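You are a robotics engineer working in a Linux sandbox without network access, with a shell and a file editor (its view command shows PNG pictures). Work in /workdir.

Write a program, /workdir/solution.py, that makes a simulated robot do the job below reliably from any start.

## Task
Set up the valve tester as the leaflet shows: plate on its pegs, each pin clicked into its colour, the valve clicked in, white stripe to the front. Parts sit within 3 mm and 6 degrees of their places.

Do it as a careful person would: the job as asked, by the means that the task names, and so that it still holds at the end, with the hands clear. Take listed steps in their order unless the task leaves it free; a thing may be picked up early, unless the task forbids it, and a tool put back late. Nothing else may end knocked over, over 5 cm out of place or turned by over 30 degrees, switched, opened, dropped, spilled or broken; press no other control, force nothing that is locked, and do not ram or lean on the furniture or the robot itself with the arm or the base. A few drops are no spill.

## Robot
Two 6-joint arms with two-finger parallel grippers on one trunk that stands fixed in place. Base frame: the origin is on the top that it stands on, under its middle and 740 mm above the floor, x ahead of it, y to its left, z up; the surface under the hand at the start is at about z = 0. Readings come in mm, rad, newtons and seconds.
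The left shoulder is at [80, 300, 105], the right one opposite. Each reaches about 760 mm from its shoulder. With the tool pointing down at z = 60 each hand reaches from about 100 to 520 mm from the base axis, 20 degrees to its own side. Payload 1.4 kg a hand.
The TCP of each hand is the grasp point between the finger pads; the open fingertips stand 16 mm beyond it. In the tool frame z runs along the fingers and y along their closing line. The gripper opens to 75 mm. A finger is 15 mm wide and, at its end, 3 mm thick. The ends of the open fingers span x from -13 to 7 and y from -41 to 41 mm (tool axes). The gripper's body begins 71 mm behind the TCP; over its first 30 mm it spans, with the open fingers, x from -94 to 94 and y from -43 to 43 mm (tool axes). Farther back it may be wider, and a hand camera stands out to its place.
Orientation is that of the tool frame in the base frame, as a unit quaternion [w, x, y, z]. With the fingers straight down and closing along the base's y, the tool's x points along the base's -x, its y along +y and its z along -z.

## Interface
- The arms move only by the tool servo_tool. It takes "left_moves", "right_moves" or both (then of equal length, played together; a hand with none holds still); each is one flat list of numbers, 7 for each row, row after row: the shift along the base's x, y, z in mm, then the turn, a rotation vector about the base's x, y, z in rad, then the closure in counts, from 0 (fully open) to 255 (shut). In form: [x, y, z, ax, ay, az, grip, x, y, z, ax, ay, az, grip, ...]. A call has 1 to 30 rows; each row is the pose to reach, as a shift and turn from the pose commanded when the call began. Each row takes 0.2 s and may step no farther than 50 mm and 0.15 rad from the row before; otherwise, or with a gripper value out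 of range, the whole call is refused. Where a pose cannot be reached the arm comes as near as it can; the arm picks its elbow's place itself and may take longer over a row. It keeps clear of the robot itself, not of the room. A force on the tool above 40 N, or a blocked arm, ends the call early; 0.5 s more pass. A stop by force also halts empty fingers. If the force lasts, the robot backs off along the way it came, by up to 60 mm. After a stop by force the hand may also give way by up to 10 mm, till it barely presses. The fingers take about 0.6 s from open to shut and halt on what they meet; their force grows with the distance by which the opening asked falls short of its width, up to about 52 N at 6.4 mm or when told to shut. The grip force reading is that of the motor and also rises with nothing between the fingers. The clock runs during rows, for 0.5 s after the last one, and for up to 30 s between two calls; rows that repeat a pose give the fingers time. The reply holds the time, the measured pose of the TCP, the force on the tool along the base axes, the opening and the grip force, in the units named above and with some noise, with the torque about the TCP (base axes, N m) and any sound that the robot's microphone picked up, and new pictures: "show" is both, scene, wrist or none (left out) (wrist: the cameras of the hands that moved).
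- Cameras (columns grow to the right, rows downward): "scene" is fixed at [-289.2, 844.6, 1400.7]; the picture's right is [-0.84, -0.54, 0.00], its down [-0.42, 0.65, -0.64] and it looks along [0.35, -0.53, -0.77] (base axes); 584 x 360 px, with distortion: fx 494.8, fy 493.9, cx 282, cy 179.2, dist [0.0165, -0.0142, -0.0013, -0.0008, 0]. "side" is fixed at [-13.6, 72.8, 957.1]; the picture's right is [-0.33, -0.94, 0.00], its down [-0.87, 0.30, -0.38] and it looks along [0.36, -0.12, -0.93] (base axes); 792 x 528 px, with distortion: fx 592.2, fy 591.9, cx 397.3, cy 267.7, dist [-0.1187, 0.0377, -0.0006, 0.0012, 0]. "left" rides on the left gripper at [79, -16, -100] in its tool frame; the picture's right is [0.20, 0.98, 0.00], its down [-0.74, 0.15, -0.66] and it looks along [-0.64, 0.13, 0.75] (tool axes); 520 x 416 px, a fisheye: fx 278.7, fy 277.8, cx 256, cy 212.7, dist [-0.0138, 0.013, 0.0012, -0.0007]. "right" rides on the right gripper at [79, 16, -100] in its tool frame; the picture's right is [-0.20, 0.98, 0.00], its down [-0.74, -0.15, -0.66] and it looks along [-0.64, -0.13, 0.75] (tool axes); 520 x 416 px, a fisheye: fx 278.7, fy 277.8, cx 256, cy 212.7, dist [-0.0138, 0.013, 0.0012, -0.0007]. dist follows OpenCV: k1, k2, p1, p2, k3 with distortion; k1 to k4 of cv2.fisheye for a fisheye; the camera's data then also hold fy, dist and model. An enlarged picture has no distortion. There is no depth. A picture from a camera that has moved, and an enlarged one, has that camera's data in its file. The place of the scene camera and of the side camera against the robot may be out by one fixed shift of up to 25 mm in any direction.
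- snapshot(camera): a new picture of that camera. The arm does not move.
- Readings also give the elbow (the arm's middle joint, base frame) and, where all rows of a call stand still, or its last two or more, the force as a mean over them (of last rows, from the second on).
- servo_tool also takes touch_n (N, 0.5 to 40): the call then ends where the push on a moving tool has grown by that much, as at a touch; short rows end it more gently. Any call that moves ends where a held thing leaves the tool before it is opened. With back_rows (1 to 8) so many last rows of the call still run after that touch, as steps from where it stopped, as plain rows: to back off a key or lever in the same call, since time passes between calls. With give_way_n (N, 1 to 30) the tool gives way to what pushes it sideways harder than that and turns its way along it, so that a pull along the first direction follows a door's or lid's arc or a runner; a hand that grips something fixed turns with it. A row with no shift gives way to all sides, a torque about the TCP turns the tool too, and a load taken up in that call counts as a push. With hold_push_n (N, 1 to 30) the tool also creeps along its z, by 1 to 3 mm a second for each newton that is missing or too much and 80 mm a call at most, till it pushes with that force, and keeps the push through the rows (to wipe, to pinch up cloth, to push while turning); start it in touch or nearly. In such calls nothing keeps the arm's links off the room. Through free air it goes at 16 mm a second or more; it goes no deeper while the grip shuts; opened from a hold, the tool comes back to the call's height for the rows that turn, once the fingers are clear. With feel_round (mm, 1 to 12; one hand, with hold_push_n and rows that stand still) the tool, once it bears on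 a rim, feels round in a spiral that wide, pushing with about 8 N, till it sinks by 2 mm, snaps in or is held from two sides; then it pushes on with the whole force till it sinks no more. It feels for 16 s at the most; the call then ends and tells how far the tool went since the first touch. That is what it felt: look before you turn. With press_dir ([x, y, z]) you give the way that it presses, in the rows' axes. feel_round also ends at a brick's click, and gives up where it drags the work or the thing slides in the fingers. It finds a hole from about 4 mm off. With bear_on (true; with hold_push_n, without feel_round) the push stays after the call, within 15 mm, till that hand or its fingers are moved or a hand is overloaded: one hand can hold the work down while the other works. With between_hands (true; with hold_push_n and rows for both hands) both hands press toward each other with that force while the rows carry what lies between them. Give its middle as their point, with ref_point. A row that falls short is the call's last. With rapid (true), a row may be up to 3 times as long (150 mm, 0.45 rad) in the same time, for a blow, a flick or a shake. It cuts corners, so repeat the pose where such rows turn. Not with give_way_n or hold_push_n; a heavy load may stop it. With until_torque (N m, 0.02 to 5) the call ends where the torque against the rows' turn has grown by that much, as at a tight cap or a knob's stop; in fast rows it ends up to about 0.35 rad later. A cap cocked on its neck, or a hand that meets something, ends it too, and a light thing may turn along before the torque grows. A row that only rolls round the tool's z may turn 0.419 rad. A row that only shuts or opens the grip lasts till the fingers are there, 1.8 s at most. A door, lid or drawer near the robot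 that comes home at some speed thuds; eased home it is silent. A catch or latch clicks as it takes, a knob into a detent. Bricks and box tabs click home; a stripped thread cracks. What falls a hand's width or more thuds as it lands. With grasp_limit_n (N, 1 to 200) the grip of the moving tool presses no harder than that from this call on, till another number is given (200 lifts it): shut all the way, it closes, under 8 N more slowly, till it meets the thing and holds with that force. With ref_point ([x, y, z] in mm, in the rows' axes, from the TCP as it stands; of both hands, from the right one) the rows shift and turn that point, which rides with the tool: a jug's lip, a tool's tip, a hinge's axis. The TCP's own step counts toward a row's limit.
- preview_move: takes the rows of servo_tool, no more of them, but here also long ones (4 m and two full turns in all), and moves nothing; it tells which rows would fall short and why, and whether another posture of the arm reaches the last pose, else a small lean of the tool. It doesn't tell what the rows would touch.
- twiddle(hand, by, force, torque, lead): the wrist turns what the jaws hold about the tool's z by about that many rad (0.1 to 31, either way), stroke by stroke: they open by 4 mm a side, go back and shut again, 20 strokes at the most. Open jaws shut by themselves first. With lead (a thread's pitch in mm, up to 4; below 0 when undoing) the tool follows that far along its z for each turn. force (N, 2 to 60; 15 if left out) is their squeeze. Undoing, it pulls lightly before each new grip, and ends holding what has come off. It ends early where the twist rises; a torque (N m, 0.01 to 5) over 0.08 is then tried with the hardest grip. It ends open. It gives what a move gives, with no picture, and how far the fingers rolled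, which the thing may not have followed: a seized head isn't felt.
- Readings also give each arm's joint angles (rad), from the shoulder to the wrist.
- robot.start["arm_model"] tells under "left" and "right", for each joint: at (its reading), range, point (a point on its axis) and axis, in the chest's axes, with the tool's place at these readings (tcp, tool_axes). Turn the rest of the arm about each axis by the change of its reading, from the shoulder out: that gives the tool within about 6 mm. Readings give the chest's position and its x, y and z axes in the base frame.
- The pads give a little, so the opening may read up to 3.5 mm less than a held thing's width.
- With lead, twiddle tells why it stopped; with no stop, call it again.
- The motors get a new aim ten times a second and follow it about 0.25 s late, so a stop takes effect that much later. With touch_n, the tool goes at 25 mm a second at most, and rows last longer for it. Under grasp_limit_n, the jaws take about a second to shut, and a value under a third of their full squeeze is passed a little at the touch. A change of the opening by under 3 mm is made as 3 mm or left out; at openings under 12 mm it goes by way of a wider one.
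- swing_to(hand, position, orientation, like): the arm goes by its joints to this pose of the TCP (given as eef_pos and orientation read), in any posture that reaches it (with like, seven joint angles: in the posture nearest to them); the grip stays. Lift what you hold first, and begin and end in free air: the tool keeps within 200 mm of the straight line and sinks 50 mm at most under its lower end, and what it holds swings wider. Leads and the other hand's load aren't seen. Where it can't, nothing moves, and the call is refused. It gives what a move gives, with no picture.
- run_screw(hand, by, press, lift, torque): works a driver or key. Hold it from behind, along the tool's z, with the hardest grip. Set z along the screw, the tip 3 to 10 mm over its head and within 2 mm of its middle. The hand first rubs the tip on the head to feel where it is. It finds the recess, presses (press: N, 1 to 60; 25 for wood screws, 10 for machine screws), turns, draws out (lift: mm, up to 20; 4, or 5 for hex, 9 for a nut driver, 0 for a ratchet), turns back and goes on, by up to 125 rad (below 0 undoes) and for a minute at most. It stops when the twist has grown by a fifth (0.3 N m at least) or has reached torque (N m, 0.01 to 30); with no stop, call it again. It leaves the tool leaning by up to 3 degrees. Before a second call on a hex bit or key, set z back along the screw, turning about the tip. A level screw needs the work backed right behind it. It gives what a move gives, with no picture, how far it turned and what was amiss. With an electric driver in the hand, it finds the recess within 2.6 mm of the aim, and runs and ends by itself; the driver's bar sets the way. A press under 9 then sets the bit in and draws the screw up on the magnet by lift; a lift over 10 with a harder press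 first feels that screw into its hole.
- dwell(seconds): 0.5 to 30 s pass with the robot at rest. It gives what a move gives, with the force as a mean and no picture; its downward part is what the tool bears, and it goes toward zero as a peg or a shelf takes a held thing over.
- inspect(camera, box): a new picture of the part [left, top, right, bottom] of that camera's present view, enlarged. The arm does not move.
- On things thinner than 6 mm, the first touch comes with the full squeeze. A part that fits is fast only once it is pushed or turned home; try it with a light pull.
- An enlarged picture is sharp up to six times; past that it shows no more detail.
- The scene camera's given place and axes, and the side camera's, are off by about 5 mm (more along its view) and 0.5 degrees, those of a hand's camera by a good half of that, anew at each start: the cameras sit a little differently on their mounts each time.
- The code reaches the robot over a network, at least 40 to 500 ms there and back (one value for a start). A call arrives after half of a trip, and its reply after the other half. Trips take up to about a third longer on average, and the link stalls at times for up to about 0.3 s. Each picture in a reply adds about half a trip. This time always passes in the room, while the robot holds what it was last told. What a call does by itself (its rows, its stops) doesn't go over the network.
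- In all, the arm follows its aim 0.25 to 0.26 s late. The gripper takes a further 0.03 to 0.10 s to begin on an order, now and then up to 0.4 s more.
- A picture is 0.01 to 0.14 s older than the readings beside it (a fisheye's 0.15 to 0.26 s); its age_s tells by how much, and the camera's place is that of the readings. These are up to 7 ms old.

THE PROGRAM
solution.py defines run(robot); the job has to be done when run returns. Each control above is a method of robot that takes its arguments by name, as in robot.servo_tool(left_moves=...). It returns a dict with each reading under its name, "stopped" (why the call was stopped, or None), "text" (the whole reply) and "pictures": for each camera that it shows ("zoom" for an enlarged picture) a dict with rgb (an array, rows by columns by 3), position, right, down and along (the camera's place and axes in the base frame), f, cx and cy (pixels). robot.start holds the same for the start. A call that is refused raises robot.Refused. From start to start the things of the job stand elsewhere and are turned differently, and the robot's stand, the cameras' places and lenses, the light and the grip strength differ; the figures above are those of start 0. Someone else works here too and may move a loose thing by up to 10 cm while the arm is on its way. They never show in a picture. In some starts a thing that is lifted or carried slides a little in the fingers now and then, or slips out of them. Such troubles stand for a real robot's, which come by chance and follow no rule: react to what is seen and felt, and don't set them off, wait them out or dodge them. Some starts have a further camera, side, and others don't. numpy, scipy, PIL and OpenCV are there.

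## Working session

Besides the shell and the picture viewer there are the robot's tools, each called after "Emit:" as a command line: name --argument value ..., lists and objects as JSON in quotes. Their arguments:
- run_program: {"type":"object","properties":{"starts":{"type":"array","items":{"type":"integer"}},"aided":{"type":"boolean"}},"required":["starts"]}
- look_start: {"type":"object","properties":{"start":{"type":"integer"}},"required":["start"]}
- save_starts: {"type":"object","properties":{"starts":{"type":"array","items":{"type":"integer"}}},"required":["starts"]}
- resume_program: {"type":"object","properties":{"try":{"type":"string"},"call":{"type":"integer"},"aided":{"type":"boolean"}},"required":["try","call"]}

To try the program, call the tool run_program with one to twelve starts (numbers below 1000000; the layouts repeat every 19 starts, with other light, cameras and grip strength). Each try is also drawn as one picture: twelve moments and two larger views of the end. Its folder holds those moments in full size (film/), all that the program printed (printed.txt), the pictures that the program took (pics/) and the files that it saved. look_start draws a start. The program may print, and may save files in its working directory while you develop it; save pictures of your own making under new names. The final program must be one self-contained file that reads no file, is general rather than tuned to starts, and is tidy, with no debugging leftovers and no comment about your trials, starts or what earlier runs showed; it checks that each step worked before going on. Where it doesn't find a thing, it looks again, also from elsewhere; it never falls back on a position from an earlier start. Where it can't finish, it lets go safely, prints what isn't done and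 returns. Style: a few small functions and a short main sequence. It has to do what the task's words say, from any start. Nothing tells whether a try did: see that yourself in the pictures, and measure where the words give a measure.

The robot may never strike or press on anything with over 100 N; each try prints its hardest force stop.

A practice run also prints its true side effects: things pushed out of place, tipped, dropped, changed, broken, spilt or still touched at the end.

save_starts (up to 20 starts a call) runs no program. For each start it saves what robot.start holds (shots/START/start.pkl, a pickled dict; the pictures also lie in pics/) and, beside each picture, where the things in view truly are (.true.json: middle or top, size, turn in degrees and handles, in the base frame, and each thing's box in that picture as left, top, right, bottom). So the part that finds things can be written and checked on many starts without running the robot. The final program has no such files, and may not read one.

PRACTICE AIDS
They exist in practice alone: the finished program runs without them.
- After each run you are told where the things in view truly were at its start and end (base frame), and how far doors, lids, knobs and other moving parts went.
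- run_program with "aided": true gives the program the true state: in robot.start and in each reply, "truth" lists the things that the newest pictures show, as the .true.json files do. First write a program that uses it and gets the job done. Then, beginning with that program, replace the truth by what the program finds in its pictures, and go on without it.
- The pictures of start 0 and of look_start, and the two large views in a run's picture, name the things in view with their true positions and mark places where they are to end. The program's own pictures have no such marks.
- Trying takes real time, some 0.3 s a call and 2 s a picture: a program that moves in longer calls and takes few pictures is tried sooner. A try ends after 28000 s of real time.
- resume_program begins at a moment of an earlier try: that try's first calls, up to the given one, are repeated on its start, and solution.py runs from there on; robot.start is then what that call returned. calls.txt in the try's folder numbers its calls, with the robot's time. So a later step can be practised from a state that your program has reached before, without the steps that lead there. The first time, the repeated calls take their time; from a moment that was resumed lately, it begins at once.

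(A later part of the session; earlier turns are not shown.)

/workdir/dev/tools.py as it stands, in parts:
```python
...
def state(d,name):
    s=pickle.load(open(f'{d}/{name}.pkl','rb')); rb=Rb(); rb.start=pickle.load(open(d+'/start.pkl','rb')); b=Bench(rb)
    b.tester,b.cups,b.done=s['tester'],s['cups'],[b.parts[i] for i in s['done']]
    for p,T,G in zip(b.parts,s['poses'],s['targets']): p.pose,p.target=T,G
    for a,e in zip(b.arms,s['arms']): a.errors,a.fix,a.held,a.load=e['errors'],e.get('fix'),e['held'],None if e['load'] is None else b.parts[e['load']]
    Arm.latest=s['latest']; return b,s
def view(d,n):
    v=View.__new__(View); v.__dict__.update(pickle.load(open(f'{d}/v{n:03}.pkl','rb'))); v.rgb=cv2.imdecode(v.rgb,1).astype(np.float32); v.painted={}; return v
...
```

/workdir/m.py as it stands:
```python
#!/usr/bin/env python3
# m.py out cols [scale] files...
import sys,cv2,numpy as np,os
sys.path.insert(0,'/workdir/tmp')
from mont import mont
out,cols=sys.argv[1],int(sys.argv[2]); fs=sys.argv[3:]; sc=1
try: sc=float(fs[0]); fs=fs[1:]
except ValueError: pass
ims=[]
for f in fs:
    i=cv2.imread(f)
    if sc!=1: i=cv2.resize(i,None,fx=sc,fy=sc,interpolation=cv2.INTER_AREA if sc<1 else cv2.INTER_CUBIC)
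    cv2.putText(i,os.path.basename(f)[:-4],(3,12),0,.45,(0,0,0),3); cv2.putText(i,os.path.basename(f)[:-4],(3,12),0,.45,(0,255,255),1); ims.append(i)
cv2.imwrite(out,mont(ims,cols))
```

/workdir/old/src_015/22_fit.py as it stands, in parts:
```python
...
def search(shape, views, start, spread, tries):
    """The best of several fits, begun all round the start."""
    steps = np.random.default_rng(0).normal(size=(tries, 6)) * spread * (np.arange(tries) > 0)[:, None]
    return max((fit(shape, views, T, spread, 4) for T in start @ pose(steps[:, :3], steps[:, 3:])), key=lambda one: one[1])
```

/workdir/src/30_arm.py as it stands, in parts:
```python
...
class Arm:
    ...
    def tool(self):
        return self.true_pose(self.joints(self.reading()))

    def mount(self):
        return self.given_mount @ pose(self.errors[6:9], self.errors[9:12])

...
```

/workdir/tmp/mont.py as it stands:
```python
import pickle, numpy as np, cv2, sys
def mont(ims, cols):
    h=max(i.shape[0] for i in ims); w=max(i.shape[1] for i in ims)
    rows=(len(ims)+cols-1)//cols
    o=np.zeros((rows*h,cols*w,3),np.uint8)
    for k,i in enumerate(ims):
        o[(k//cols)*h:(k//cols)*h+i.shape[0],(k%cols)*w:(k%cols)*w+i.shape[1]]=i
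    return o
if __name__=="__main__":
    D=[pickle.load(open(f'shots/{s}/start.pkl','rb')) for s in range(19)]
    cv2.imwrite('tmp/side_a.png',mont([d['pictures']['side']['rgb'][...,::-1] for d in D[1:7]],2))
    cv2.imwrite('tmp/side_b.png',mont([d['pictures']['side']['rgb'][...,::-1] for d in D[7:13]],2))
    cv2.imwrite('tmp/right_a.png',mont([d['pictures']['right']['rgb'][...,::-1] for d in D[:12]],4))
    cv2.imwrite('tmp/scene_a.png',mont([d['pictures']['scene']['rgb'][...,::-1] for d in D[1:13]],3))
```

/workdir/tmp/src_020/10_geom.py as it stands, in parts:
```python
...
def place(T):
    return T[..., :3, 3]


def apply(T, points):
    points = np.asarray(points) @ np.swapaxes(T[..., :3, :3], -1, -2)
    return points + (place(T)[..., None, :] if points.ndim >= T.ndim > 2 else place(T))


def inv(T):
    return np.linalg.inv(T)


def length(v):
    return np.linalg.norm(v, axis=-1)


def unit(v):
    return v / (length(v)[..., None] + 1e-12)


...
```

```bash
cd /workdir && sed -n 231,254p runs/022_start208/out.txt | cut -c1-260; sed -n 408,468p runs/022_start208/out.txt | cut -c1-260; sed -n 535,550p runs/022_start208/calls.txt | cut -c1-220; head -12 tmp/ed1.py
```

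```text
[491 406s] plan yellow pin 0.9s right tool z [ 15. -52. -84.] x [ 20. -82.  54.] grip [-11.7  -2.   20.3] rest None
[491 406s] -- pick
   [492 455s] r n3 [0. 0. 0.]  pos [ 188.5 -248.6  118.4] F [ 1.8 -0.6  1.4] w 21.2  
[497 465s]   fit look_again [61] 0.70 moved [-0.7  0.1  0.1  0.   0.  -0. ]
[500 468s]   fit look_again [62] 0.66 moved [-0.5  0.5  0.2 -0.  -0.   0.1]
   [512 484s] r n3 [0. 0. 0.] {'grasp_limit_n': 20} pos [ 184.6 -208.    26.9] F [-2.   2.8 12.8] w 11.6  
   [514 488s] r n3 [0. 0. 0.] {'grasp_limit_n': 200} pos [ 181.2 -200.9   42. ] F [ 0.3  0.6 -1.8] w 11.2  
[514 488s] -- insert
[520 504s] -- line_up
[524 508s]   fit measure ['l65 0.97 [-0.1  0.5  0.2]', 'r66 0.96 [ 0.2 -0.3  0.5]'] 0.75 moved [-0.6 -0.2  0.3 -0.6  1.   0. ]
[524 508s]      off [-1.4  0.1 31.8 -0.5  0.8  0.1]
[528 512s]   fit measure ['l67 0.95 [0.1 0.5 0.3]', 68] 0.71 moved [-0.4 -0.4  0.4 -0.6  0.7 -0. ]
[528 512s]      off [-0.8 -0.5 22.  -0.5  0.9 -0. ]
[540 527s]      blocked at [1.8 3.2 3.6]
[542 527s]   fit measure ['l69 0.85 [ 0.8 -0.7 -0.6]', 70] 0.62 moved [-0.9 -0.8  0.3 -1.   1.  -0. ]
[542 527s]      off [ 0.5  1.9 10.6 -1.4  1.2  0.1]
[542 527s] -- let_go
   [543 530s] r n3 [0. 0. 0.]  pos [237.8 -94.1 128. ] F [-0.2  0.1 -0.1] w 34.0  
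[547 534s]   fit in_place [71, 72] 0.40 moved [-1.4  1.5 -0.7 -0.2  0.1  0. ]
[547 534s] NOT HOME  [-1.4  1.5 -0.7 -0.2  0.1  0. ]
   [550 544s] r n3 [0. 0. 0.]  pos [ 246.6 -110.4  215.9] F [-2.6 -0.1 -2.8] w 74.8  
[553 548s]   STUDY yellow pin v73 0.55 [256.9 -76.2 103.2] z-axis [72. 70. -0.] hd 44
[553 548s]   seen black pin v73 0.47 [260.6 -38.9 103.5] z-axis [  0.  -0. 100.] hd 0
[562 548s] plan yellow pin 4.6s right tool z [ 19.  18. -97.] x [-69. -67. -26.] grip [-12.    0.    5.8] rest [ 187.1 -235.3   17. ]
[823 609s] plan yellow pin 1.4s right tool z [ 10. -55. -83.] x [ 22. -80.  55.] grip [-11.7  -2.   20.3] rest None
[823 609s] -- pick
   [824 660s] r n3 [0. 0. 0.]  pos [ 166.8 -256.6  134.5] F [ 2.4 -0.3  0.4] w 21.2  
[829 669s]   fit look_again [79] 0.71 moved [-0.4  0.   0.   0.1  0.   1.6]
[832 672s]   fit look_again [80] 0.68 moved [-0.1  0.2  0.   0.   0.   0.3]
[841 684s]      blocked at [-0.6 -1.6  2.8]
   [852 701s] r n3 [0. 0. 0.] {'grasp_limit_n': 20} pos [ 184.6 -212.1   26.8] F [ 0.6  1.7 10.6] w 11.2  
   [854 705s] r n3 [0. 0. 0.] {'grasp_limit_n': 200} pos [ 171.6 -205.2   39.6] F [-0.1  0.5 -1.7] w 11.2  
[854 705s] -- insert
[860 721s] -- line_up
[865 727s]   fit measure ['l83 0.98 [ 0.4 -0.7 -0.3]', 'r84 0.92 [ 1.2 -0.3 -0.3]'] 0.73 moved [-1.3 -0.8  2.2  0.2  0.   0.1]
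[865 727s]      off [-1.3  0.6 34.2  0.5 -0.2 -0.1]
[869 730s]   fit measure ['l85 0.95 [0.1 0.3 0.3]', 86] 0.71 moved [-0.4 -0.3 -0.1  0.9 -1.   0. ]
[869 730s]   fit measure better 0.71 moved [-0.6 -0.5 -0.2  1.5 -1.6  0. ]
[869 730s]      off [ 0.3  0.4 22.3  1.5 -1.5  0.1]
[873 735s]   fit measure ['l87 0.97 [-0.1 -0.7 -0.4]', 88] 0.70 moved [ 0.3 -0.  -0.1 -0.2  0.  -0. ]
[873 735s]      off [-0.1 -0.2 21.7 -0.2 -0.1  0.1]
[884 746s]   fit measure ['l89 0.83 [ 0.4 -0.8 -0.5]', 90] 0.60 moved [ 0.3  0.2 -0.2  0.2 -0.2 -0. ]
[884 746s]      off [ 0.1  0.7  7.9  0.4 -0.2  0.1]
[884 746s] -- let_go
   [885 749s] r n3 [0. 0. 0.]  pos [243.  -89.1 122.7] F [0.4 0.6 4. ] w 34.0  
[889 753s]   fit in_place [91, 92] 0.35 moved [-1.7  1.9 -0.3 -0.3 -0.2 -0. ]
[889 753s] NOT HOME  [-1.7  1.9 -0.3 -0.3 -0.2 -0. ]
   [893 764s] r n3 [0. 0. 0.]  pos [ 246.2 -110.1  216.5] F [-2.8 -0.2 -2.8] w 74.8  
[896 768s]   STUDY yellow pin v93 0.56 [258.4 -74.7 103.9] z-axis [84. 55. -0.] hd 33
[896 768s]   seen black pin v93 0.51 [271.3 -42.6 103.6] z-axis [  0.  -0. 100.] hd -0
[910 768s]      preview refuses reaches
[911 768s]      preview refuses reaches
[912 768s]      preview refuses reaches
[913 768s]      preview refuses reaches
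[914 768s]      preview refuses reaches
[915 768s]      preview refuses reaches
[916 768s]      preview refuses reaches
[917 768s]      preview refuses reaches
[917 768s] plan yellow pin 0.5s left tool z [-28. -32. -91.] x [-60. -68.  42.] grip [-12.    1.5  22.4] rest None
[917 768s] -- pick
   [919 784s] l n3 [0. 0. 0.]  pos [305.4 299.2 246.9] F [ 1.5 -0.1 -2. ] w 20.4  
[924 794s]   fit look_again [95] 0.66 moved [-2.4 -0.5 -0.1 -0.   0.  -0.4]
[926 796s]   fit look_again [96] 0.70 moved [-0.1 -0.2  0.3  0.  -0.   0. ]
   [929 801s] l n3 [0. 0. 0.] {'grasp_limit_n': 20} pos [282.1 -59.9 118.4] F [ 3.8 -1.3  3.7] w 11.2  
   [931 804s] l n3 [0. 0. 0.] {'grasp_limit_n': 200} pos [282.1 -60.  150.1] F [-0.8  0.6 -0.2] w 11.2  
[931 804s] -- insert
[935 815s] -- line_up
[941 821s]   fit measure ['r99 0.98 [-0.2 -0.6  0.5]', 100] 0.76 moved [-0.6  0.3 -1.2  0.5  0.2 -0.1]
[941 821s]      off [-0.1  0.1 28.5  0.6  0.  -0.1]
[944 824s]   fit measure ['r101 0.98 [-0.4 -0.6  0.2]', 102] 0.76 moved [-0.   0.2  0.  -0.  -0.1 -0. ]
[944 824s]      off [ 0.3  0.2 22.7  0.5 -0.1  0.1]
[956 839s]      blocked at [ 1.  -2.4  5.4]
[958 839s]   fit measure ['r103 0.84 [-0.3 -0.3  0.3]', 104] 0.61 moved [-0.2  1.   0.6  1.1  0.1  0. ]
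[958 839s]   fit measure better 0.64 moved [-0.4  1.3  0.5  0.7 -0.3 -0. ]
[958 839s]      off [ 0.7 -1.  12.8  0.4 -0.5 -0.1]
[958 839s] -- let_go
   [959 842s] l n3 [0. 0. 0.]  pos [243.2 -74.7 121.9] F [-0.4  1.4  0.2] w 34.0  
[963 845s]   fit in_place [105, 106] 0.40 moved [ 2.3 -1.4 -0.3  0.4  0.3  0. ]
[963 845s]   fit in_place better 0.50 moved [ 2.9 -2.4  4.6  1.4 -0.3  0.1]
[963 845s]   fit in_place better 0.62 moved [ 3.1 -2.8  3.1  2.3  0.1  0.1]
[963 845s]   fit in_place better 0.75 moved [ 3.3 -3.3 -0.6  5.5  0.9  0. ]
[963 845s] NOT HOME  [ 3.3 -3.3 14.4  5.5  0.9  0. ]
[968 859s]   STUDY yellow pin v107 0.67 [244.3 -97.1 111.6] z-axis [  2. -10. 100.] hd -76
[968 859s]   seen black pin v107 0.53 [268.4 -43.3 103.5] z-axis [  0.  -0. 100.] hd 0
[981 859s] plan yellow pin 0.6s right tool z [ 41.   8. -91.] x [-91.   5. -41.] grip [-1.1 -4.1 25. ] rest None
535 520.8 s servo_tool
536 522.1 s servo_tool
537 523.4 s servo_tool
538 524.7 s servo_tool
539 526.0 s servo_tool
540 527.3 s servo_tool
541 527.5 s inspect
542 527.8 s inspect
543 529.7 s servo_tool
544 531.4 s servo_tool
545 533.5 s servo_tool
546 533.7 s inspect
547 534.0 s inspect
548 539.0 s servo_tool
549 542.3 s servo_tool
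550 544.0 s servo_tool
import re
def sub(f,a,b):
    s=open(f).read(); assert s.count(a)==1,(f,a,s.count(a)); open(f,'w').write(s.replace(a,b))
A,K,B,P,S,M=('src/30_arm.py','src/40_kit.py','src/60_bench.py','src/70_plan.py','src/80_skills.py','src/90_main.py')
sub(A,'''        """Whether the arm can take a pose without meeting the robot's body; near the body, the robot is asked."""
        if clearance(T, self.balls(0), self.body) > 60:
            return True
        way = np.linspace(self.joints(self.reading()), self.motor_angles(T), 7)[1:]
        return self.can_play(change(self.reading(), self.forward(way)))
''','''        """Whether the hand can come down to a pose clear of the robot's body; near the body, the robot is asked."""
        if clearance(T, self.balls(0), self.body) > 70:
            return True
```

```bash
cd /workdir && ls dev tmp | head -120; cat mk.sh; ls runs/022_start208/*.pkl | grep -v "/v[0-9]"
```

```text
dev:
base.py
data.py
e1.py
e10.py
e2.py
e3.py
e4.py
e5.py
e6.py
e7.py
e8.py
e9.py
errm.py
errm2.py
errm3.py
fake.py
harness.py
pnp.py
sum.py
tools.py

tmp:
a.png
a1.py
a2.py
a3.py
a4.py
a5.py
b.png
c.py
cal.py
cams.pkl
ed1.py
ed2.py
f1.py
f1.txt
f2.py
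f2.txt
f3.py
f4.py
f5.py
fail_275_75_yel.pkl
fail_325_75_blu.pkl
l172.png
l173.png
l174.png
l179.png
l182.png
l183.png
l184.png
l208.png
mont.py
o1
pins0.pkl
pins1.pkl
prof
reach.py
recal.py
right_a.png
s.pkl
sag.pkl
sag.py
sag2.py
sag3.py
scene_a.png
side_a.png
side_b.png
src_019
src_020
sum.py
t.py
t1.py
t10.py
t11.py
t12.py
t13.py
t14.py
t15.py
t16.py
t17.py
t18.py
t19.py
t2.py
t20.py
t21.py
t22.py
t23.py
t24.py
t3.py
t4.py
t5.py
t6.py
t7.py
t8.py
t9.py
u1.py
u2.py
u3.py
u4.py
u5.py
u6.py
w1.py
w2.py
w3.py
w4.py
w4.txt
#!/bin/bash
cd /workdir; cat src/*.py "$@" > solution.py; python3 -m py_compile solution.py && wc -l solution.py
runs/022_start208/cal.pkl
runs/022_start208/fits.pkl
runs/022_start208/plan1026.pkl
runs/022_start208/plan1094.pkl
runs/022_start208/plan1170.pkl
runs/022_start208/plan163.pkl
runs/022_start208/plan230.pkl
runs/022_start208/plan266.pkl
runs/022_start208/plan48.pkl
runs/022_start208/plan553.pkl
runs/022_start208/plan590.pkl
runs/022_start208/plan896.pkl
runs/022_start208/plan968.pkl
runs/022_start208/plan99.pkl
runs/022_start208/start.pkl
```

```bash
cd /workdir && cat > tmp/x1.py <<'E'
exec(open('/workdir/dev/tools.py').read())
d='/workdir/runs/022_start208'
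b,s=state(d,'plan553')
for n,arm in ((69,b.arms[0]),(70,b.arms[1])):
    v=view(d,n); p=place(b.parts[3].target)+20*Z
    local=apply(inv(v.tool@arm.mount()),p); f=arm.lens['f']
    m=(arm.lens['cx'],arm.lens['cy'])+unit(local[:2])*np.arctan2(length(local[:2]),local[2])*f
    h=np.clip(f*np.arctan2(42,length(local)),30,150); print([int(x) for x in (*(m-h),*(m+h))], v.tool[:3,2], b.parts[3].name)
E
python3 tmp/x1.py
```

```text
[199, 20, 281, 103] [ 0.01 -0.85 -0.53] yellow pin
[167, 99, 332, 264] [ 0.61  0.59 -0.53] yellow pin
```

```bash
cd /workdir && cat > solution.py <<'E'
import numpy as np, cv2
def run(robot):
    n=[0]
    def pics():
        n[0]+=1
        for cam,box in (('left',[199,20,281,103]),('right',[167,99,332,264])):
            im=robot.inspect(camera=cam,box=box)['pictures']['zoom']['rgb']; cv2.imwrite(f'd{cam[0]}{n[0]}.jpg',np.asarray(im,np.uint8)[...,::-1])
    def mv(rows,g):
        r=robot.servo_tool(right_moves=[float(x) for row in rows for x in (*row,0,0,0,g)]); print(r['right_eef_pos'],r['right_ft_force'],r['right_gripper_width'],r.get('heard'))
    print(robot.start['right_eef_pos'],robot.start['right_ft_force'])
    pics(); mv([(0,0,0)]*3,139); pics()
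    z=-np.array([.61,.59,-.53])
    mv([z*3.5,z*7,z*7],139); pics()
    mv([z*3.5,z*7,z*7],139); pics()
    mv([(0,0,5),(0,0,10),(0,0,10)],139); pics()
    mv([(0,0,5),(0,0,10),(0,0,20),(0,0,20)],139); pics()
E
```

```text
(no output)
```

Emit:
resume_program --try "022_start208" --call 542

```text
start 208: the program ran to its end; ended at 539 s after 17 calls; force stops 0; side effects: none; picture: runs/023_start208/film.png
truly, at the start (base frame, mm): punched test plate middle [307.0, 237.0, 21.0], turned -86.0 degrees; red pin middle [242.0, -255.0, 34.0], turned -90.0 degrees; blue pin middle [292.0, -280.0, 34.0], turned -90.0 degrees; black pin middle [242.0, -305.0, 34.0], turned -90.0 degrees; green pin middle [242.0, -205.0, 34.0], turned -90.0 degrees; yellow pin middle [282.0, -216.0, 17.0], turned 168.0 degrees; red based valve middle [372.0, -250.0, 67.0], turned -65.0 degrees; card valve tester middle [312.0, -25.0, 58.0], turned -90.0 degrees; blue job board middle [307.0, -25.0, 16.0], turned -90.0 degrees; valve tester leaflet middle [564.0, -22.0, 133.0], turned -91.0 degrees
truly, at the end (base frame, mm): punched test plate middle [274.0, -25.0, 105.0], turned -90.0 degrees; red pin middle [300.0, 40.0, 101.0], turned -91.0 degrees; blue pin middle [248.0, 14.0, 101.0], turned -91.0 degrees; black pin middle [242.0, -305.0, 34.0], turned -90.0 degrees; green pin middle [242.0, -205.0, 34.0], turned -90.0 degrees; yellow pin middle [263.0, -73.0, 104.0], turned 137.0 degrees; red based valve middle [372.0, -250.0, 67.0], turned -65.0 degrees; card valve tester middle [312.0, -25.0, 58.0], turned -90.0 degrees; blue job board middle [307.0, -25.0, 16.0], turned -90.0 degrees; valve tester leaflet middle [564.0, -22.0, 133.0],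 turned -91.0 degrees
[241.1, -89.0, 138.7] [-0.7, -3.4, 0.2]
[237.8, -94.2, 128.0] [-0.1, -0.9, -0.8] 34.0 None
[233.3, -99.1, 126.6] [2.1, 0.6, -1.5] 34.0 None
[228.4, -104.3, 129.5] [1.8, 1.0, -1.7] 34.0 None
[227.9, -103.4, 139.0] [0.5, -1.3, -2.4] 34.0 None
[228.1, -103.4, 160.7] [0.0, -2.3, -3.2] 34.0 None
```

```bash
cd /workdir/runs/023_start208 && ../../m.py ../../tmp/a.png 6 0.55 dl[1-6].jpg dr[1-6].jpg
```

```text
(no output)
```

View /workdir/tmp/a.png

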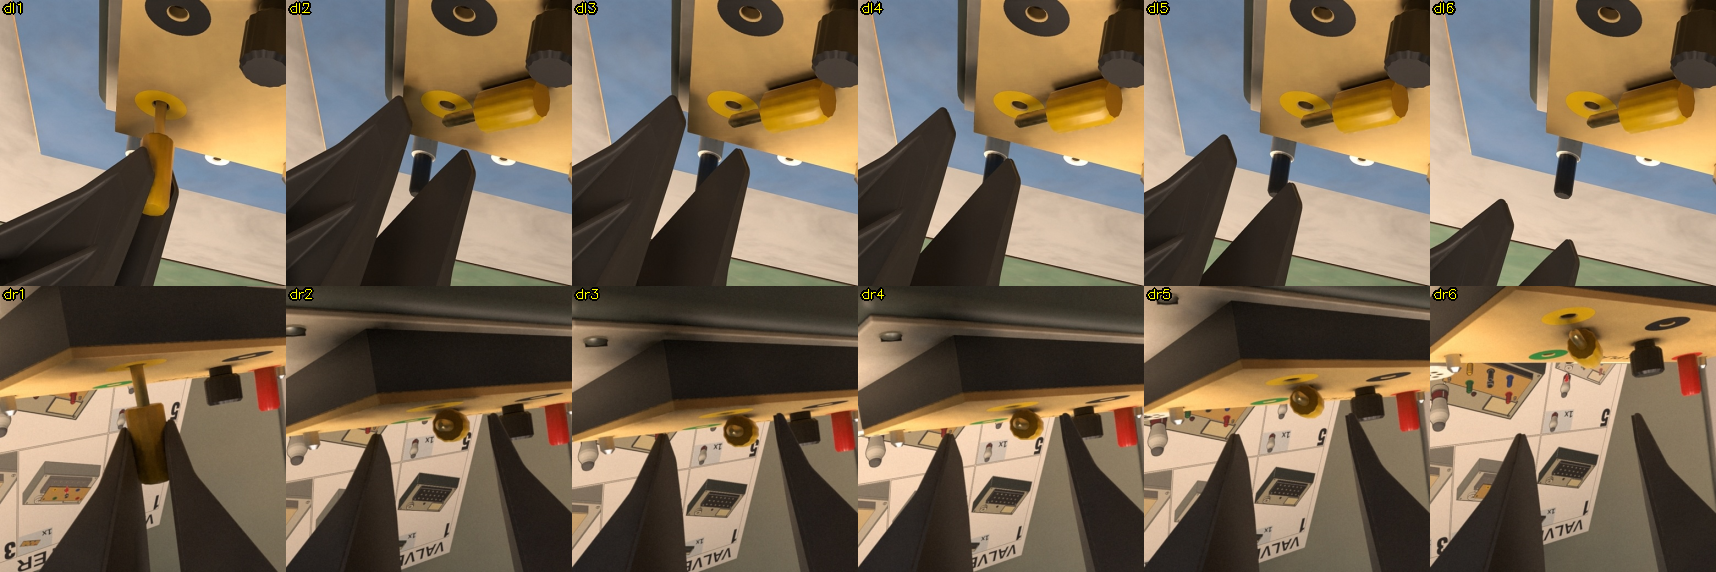

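```bash
cd /workdir && cat > tmp/x2.py <<'E'
import glob,re,numpy as np
for d in sorted(glob.glob('/workdir/runs/02[0-2]*')):
    try: L=[l for l in open(d+'/out.txt').read().split('\n') if 'preview ref' not in l]
    except: continue
    for i,l in enumerate(L):
        if 'NOT HOME' in l:
            j=max(k for k in range(i) if '-- let_go' in L[k]); pl=[x for x in L[:j] if ' plan ' in x][-1]
            off=[x for x in L[j-4:j] if ' off ' in x]; bl=[x for x in L[j-6:j] if 'blocked' in x]
            sc=[x for x in L[j:i] if 'in_place' in x][-1]
            print(d[-12:],l.split(']')[0][1:5],pl.split('plan ')[1][:6],pl.split('grip')[1][:22],'| off',off[-1].split('off')[1][:22] if off else '', 'B' if bl else ' ','| NH',l.split('NOT HOME')[1][:34],re.search(r' (0\.\d\d) moved',sc).group(1))
E
python3 tmp/x2.py
```

```text
020_start152 253  red pi  [-11.7   0.   20.6] r | off  [ 0.4  0.7  4.5 -0.4    | NH   [ 0.1  0.2  6.3  0.1 -0.1  0. ] 0.68
020_start153 208  blue p  [-11.7   0.   20.6] r | off  [ 0.7  2.2  5.  -1.     | NH   [-0.3  0.2  7.5  0.1  0.1 -0. ] 0.55
020_start153 425  yellow  [-11.7   0.   20.6] r | off  [ 0.5  0.2  4.  -0.6    | NH   [-0.2  0.5  5.6  0.   0.  -0. ] 0.64
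020_start153 610  green   [-11.7   0.   24.6] r | off  [ 0.1  0.4  4.8 -0.6    | NH   [ 0.  -0.2  5.5  0.   0.1  0. ] 0.60
020_start154 210  blue p  [-11.7   0.   31.6] r | off  [-0.1  0.4  5.2  1.     | NH   [ 0.1  0.5  6.3 -0.2  0.1  0.1] 0.55
020_start154 469  green   [-11.7   0.   20.6] r | off  [ 1.   0.7  6.3 -0.6    | NH   [ 0.5 -0.1  6.2 -0.2  0.1 -0. ] 0.66
020_start154 581  black   [-11.7   0.   24.6] r | off  [ 0.5  0.4  5.2  0.1    | NH   [ 0.4  0.3  5.6 -0.4  0.3  0. ] 0.78
020_start159 446  yellow  [-12.    0.   24.2] r | off  [ 0.   0.9  6.2 -0.4    | NH   [0.4 0.  7.6 0.3 0.2 0. ] 0.79
020_start162 178  blue p  [-11.7   0.   20.6] r | off  [ 0.3  0.7  4.  -0.4    | NH   [ 0.2  0.4  5.4 -0.1  0.2  0. ] 0.64
020_start163 314  green   [-11.7   0.   20.6] r | off  [ 0.1 -0.6  6.3 -0.1    | NH   [ 0.1  0.2  7.1 -0.3  0.2  0. ] 0.62
020_start163 438  black   [-11.7   0.   20.6] r | off  [ 0.2  0.1  5.9 -0.2    | NH   [-0.1  0.5  6.3 -0.  -0.1 -0. ] 0.82
020_start164 146  blue p  [-11.7   0.   24.6] r | off  [ 0.4  0.8  5.5 -0.1    | NH   [-0.4 -0.3  5.5  0.   0.1  0. ] 0.51
020_start164 567  black   [-11.7   0.   20.6] r | off  [ 0.2  0.7  6.1  1.7  B | NH   [-0.1  1.8  6.6  0.1  0.3  0. ] 0.79
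020_start166 847  green   [-11.7   0.   20.6] r | off  [ 0.1  0.5  7.3 -0.     | NH   [ 0.3  0.3  6.8 -0.   0.1 -0.1] 0.55
020_start166 1213 black   [-11.7   0.   24.6] r | off  [-0.  -1.3  7.4  0.4    | NH   [ 1.5  0.6  6.3 -0.1  0.3 -0. ] 0.30
020_start168 283  yellow  [-11.7   0.   20.6] r | off  [ 0.8  1.   5.1 -0.2    | NH   [-0.2  0.1  6.8 -0.2  0.1 -0. ] 0.81
020_start168 426  black   [-11.7   0.   28.6] r | off  [ 0.1 -0.3  6.  -0.3    | NH   [ 0.1 -0.3  6.9 -0.4 -0.  -0. ] 0.78
020_start169 179  blue p  [-11.7   0.   20.6] r | off  [-0.3 -0.3  6.2 -0.6    | NH   [-0.5 -0.   6.2 -0.1  0.   0.1] 0.53
020_start169 423  green   [-11.7   0.   20.6] r | off  [ 0.3 -0.6  5.9 -0.3    | NH   [ 0.4 -0.5  7.1 -0.1 -0.   0. ] 0.56
021_start171 271  red pi  [-11.7   0.   20.6] r | off  [ 0.5 -0.6  7.7  0.2    | NH   [-0.1  0.8  9.2  0.3  0.2  0. ] 0.86
021_start171 427  green   [-11.7   2.   20.3] r | off  [0.2 0.6 5.4 0.2 0.3    | NH   [ 0.5  1.7  6.8 -0.   0.6 -0. ] 0.78
021_start172 332  blue p  [-11.7   0.   24.6] r | off  [ 1.3  1.   4.3  0.1    | NH   [ 0.7  2.3  6.9  0.5 -0.6  0.1] 0.67
021_start172 644  yellow  [-12.    0.   18.6] r | off  [ 1.   1.6  6.4 -0.8    | NH   [-0.1  0.   7.9 -0.1  0.1 -0.1] 0.81
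021_start172 996  green   [-12.    0.   22.6] r | off  [ 0.7  0.6  6.  -1.3    | NH   [ 0.4 -0.5  8.1  0.1  1.1 -0.1] 0.79
021_start178 408  yellow  [-12.    0.   18.6] r | off  [ 1.2  1.9  6.6 -0.3    | NH   [ 0.1 -0.2  6.4 -0.1 -0.   0.1] 0.86
021_start181 188  blue p  [-11.7   0.   20.6] r | off  [ 0.8  1.3  4.7 -0.5    | NH   [-0.2  0.9  6.3 -0.1  0.1  0. ] 0.75
021_start181 700  red pi  [-12.   -1.5  22.4] r | off  [-0.1  1.1  5.9  0.2    | NH   [-0.6  1.9  7.4  0.1  0.5 -0.2] 0.92
021_start182 352  green   [-11.7   0.   20.6] r | off  [-0.1 -0.1  5.6 -0.4    | NH   [-0.2  0.6  6.8 -0.8  1.   0.1] 0.78
021_start182 482  black   [-11.7   0.   20.6] r | off  [ 0.2 -0.3  5.7 -0.4    | NH   [-0.4  1.4  6.8 -0.3 -0.4  0.3] 0.90
021_start183 139  blue p  [-11.7   0.   24.6] r | off  [0.2 0.6 5.9 0.  0.     | NH   [-0.6  1.2  7.2 -0.8  1.4 -0. ] 0.76
021_start183 616  black   [-11.7   0.   20.6] r | off  [ 0.4  0.1  5.1 -0.3    | NH   [ 0.3 -0.5  6.3 -0.1 -0.2 -0.1] 0.87
021_start185 593  green   [-11.7   2.   20.3] r | off  [ 0.2 -0.2  6.1  0.2    | NH   [ 0.3 -0.3  7.2 -0.   0.3 -0. ] 0.80
021_start185 752  black   [-11.7   0.   20.6] r | off  [-0.4  0.1  6.5  0.3    | NH   [ 1.1 -0.3  7.  -0.3 -0.1 -0.2] 0.89
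021_start187 297  yellow  [-11.7   0.   20.6] r | off  [ 1.5  2.5  5.9 -0.1    | NH   [ 2.1  1.2  7.5 -1.5  1.7 -0. ] 0.76
021_start187 470  black   [-11.7   0.   24.6] r | off  [ 0.8  0.3  4.8 -0.4    | NH   [-0.6  1.3  6.3 -0.4  0.3 -0.1] 0.84
021_start188 159  blue p  [-11.7   0.   20.6] r | off  [-0.4  0.2  7.9  0.2    | NH   [-0.4  0.9  8.  -0.2 -0.4  0. ] 0.70
021_start188 419  green   [-11.7   0.   20.6] r | off  [-0.2 -0.1  4.9 -0.3    | NH   [-0.5  0.2  6.9 -0.4 -0.  -0.1] 0.78
022_start171 413  red pi  [-11.7   0.   20.6] r | off  [-0.3  0.8  4.3 -0.4    | NH   [-0.4  2.1  6.5 -0.2 -0.4  0.1] 0.88
022_start171 642  green   [-11.7  -2.   20.3] r | off  [ 0.2  1.4  4.6 -2.     | NH   [ 0.4 -0.6  6.5  0.1  0.1 -0. ] 0.82
022_start191 172  blue p  [-11.7   0.   20.6] r | off  [ 0.6  1.1 12.3 -1.8  B | NH   [ 1.5  3.1 15.2 -4.6  5.6 -0. ] 0.76
022_start191 425  yellow  [-12.    0.   18.6] r | off  [-0.8  0.8  7.3  0.7    | NH   [ 0.9 -0.8  7.3 -0.   0.7 -0.1] 0.80
022_start191 618  green   [-11.7   0.   20.6] r | off  [-0.1 -0.3  5.  -0.3    | NH   [-0.5  1.1  7.1  0.1  0.2 -0. ] 0.74
022_start192 163  blue p  [-11.7   0.   20.6] r | off  [ 0.2  0.8  4.2 -0.5    | NH   [-0.3  1.3  5.6 -0.1  0.6  0. ] 0.76
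022_start192 447  green   [-11.7   0.   20.6] r | off  [ 0.3  0.3  3.6 -0.4    | NH   [-0.1  1.4  5.8 -0.2  0.6 -0. ] 0.75
022_start192 579  black   [-11.7   0.   24.6] r | off  [ 0.3  0.3  5.7 -0.     | NH   [ 0.2  1.2  6.9 -0.2  0.   0. ] 0.85
022_start193 416  black   [-11.7   0.   20.6] r | off  [ 0.5  0.6  5.  -0.3    | NH   [ 0.5  0.5  7.2  0.  -0.4 -0. ] 0.84
022_start194 337  green   [-11.7  -2.   20.3] r | off  [-0.4 -0.1  4.6 -0.1    | NH   [-0.6  1.4  6.5  0.1 -0.3 -0. ] 0.84
022_start196 185  blue p  [-11.7   0.   20.6] r | off  [ 0.4  0.3  4.7 -0.2    | NH   [-0.1  1.1  6.4  0.2  0.7 -0. ] 0.72
022_start199 2959 green   [-11.7   0.   20.6] r | off  [-0.2 -0.9  7.7 -0.2    | NH   [0.1 1.  8.  0.4 0.  0.1] 0.75
022_start200 226  blue p  [-11.7   0.   24.6] r | off  [ 0.1  0.6  4.3 -0.5    | NH   [-0.6  1.3  5.6 -0.6  0.   0. ] 0.80
022_start200 2581 red pi  [-11.7  -2.   20.3] r | off  [ 0.6  0.4 13.   0.2  B | NH   [ 0.1  2.8 15.3 -4.5  1.1  0. ] 0.89
022_start203 446  black   [-11.7   0.   20.6] r | off  [-0.2  0.4  5.2 -0.1    | NH   [-0.3  1.   6.4 -0.2 -0.2 -0. ] 0.86
022_start205 300  yellow  [-11.7   0.   20.6] r | off  [-0.1  0.2  7.4  0.     | NH   [-0.1  1.2  8.3 -0.7  0.5 -0.1] 0.78
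022_start208 547  yellow  [-11.7  -2.   20.3] r | off  [ 0.5  1.9 10.6 -1.4  B | NH   [-1.4  1.5 -0.7 -0.2  0.1  0. ] 0.40
022_start208 889  yellow  [-11.7  -2.   20.3] r | off  [ 0.1  0.7  7.9  0.4    | NH   [-1.7  1.9 -0.3 -0.3 -0.2 -0. ] 0.35
022_start208 963  yellow  [-12.    1.5  22.4] r | off  [ 0.7 -1.  12.8  0.4  B | NH   [ 3.3 -3.3 14.4  5.5  0.9  0. ] 0.75
```

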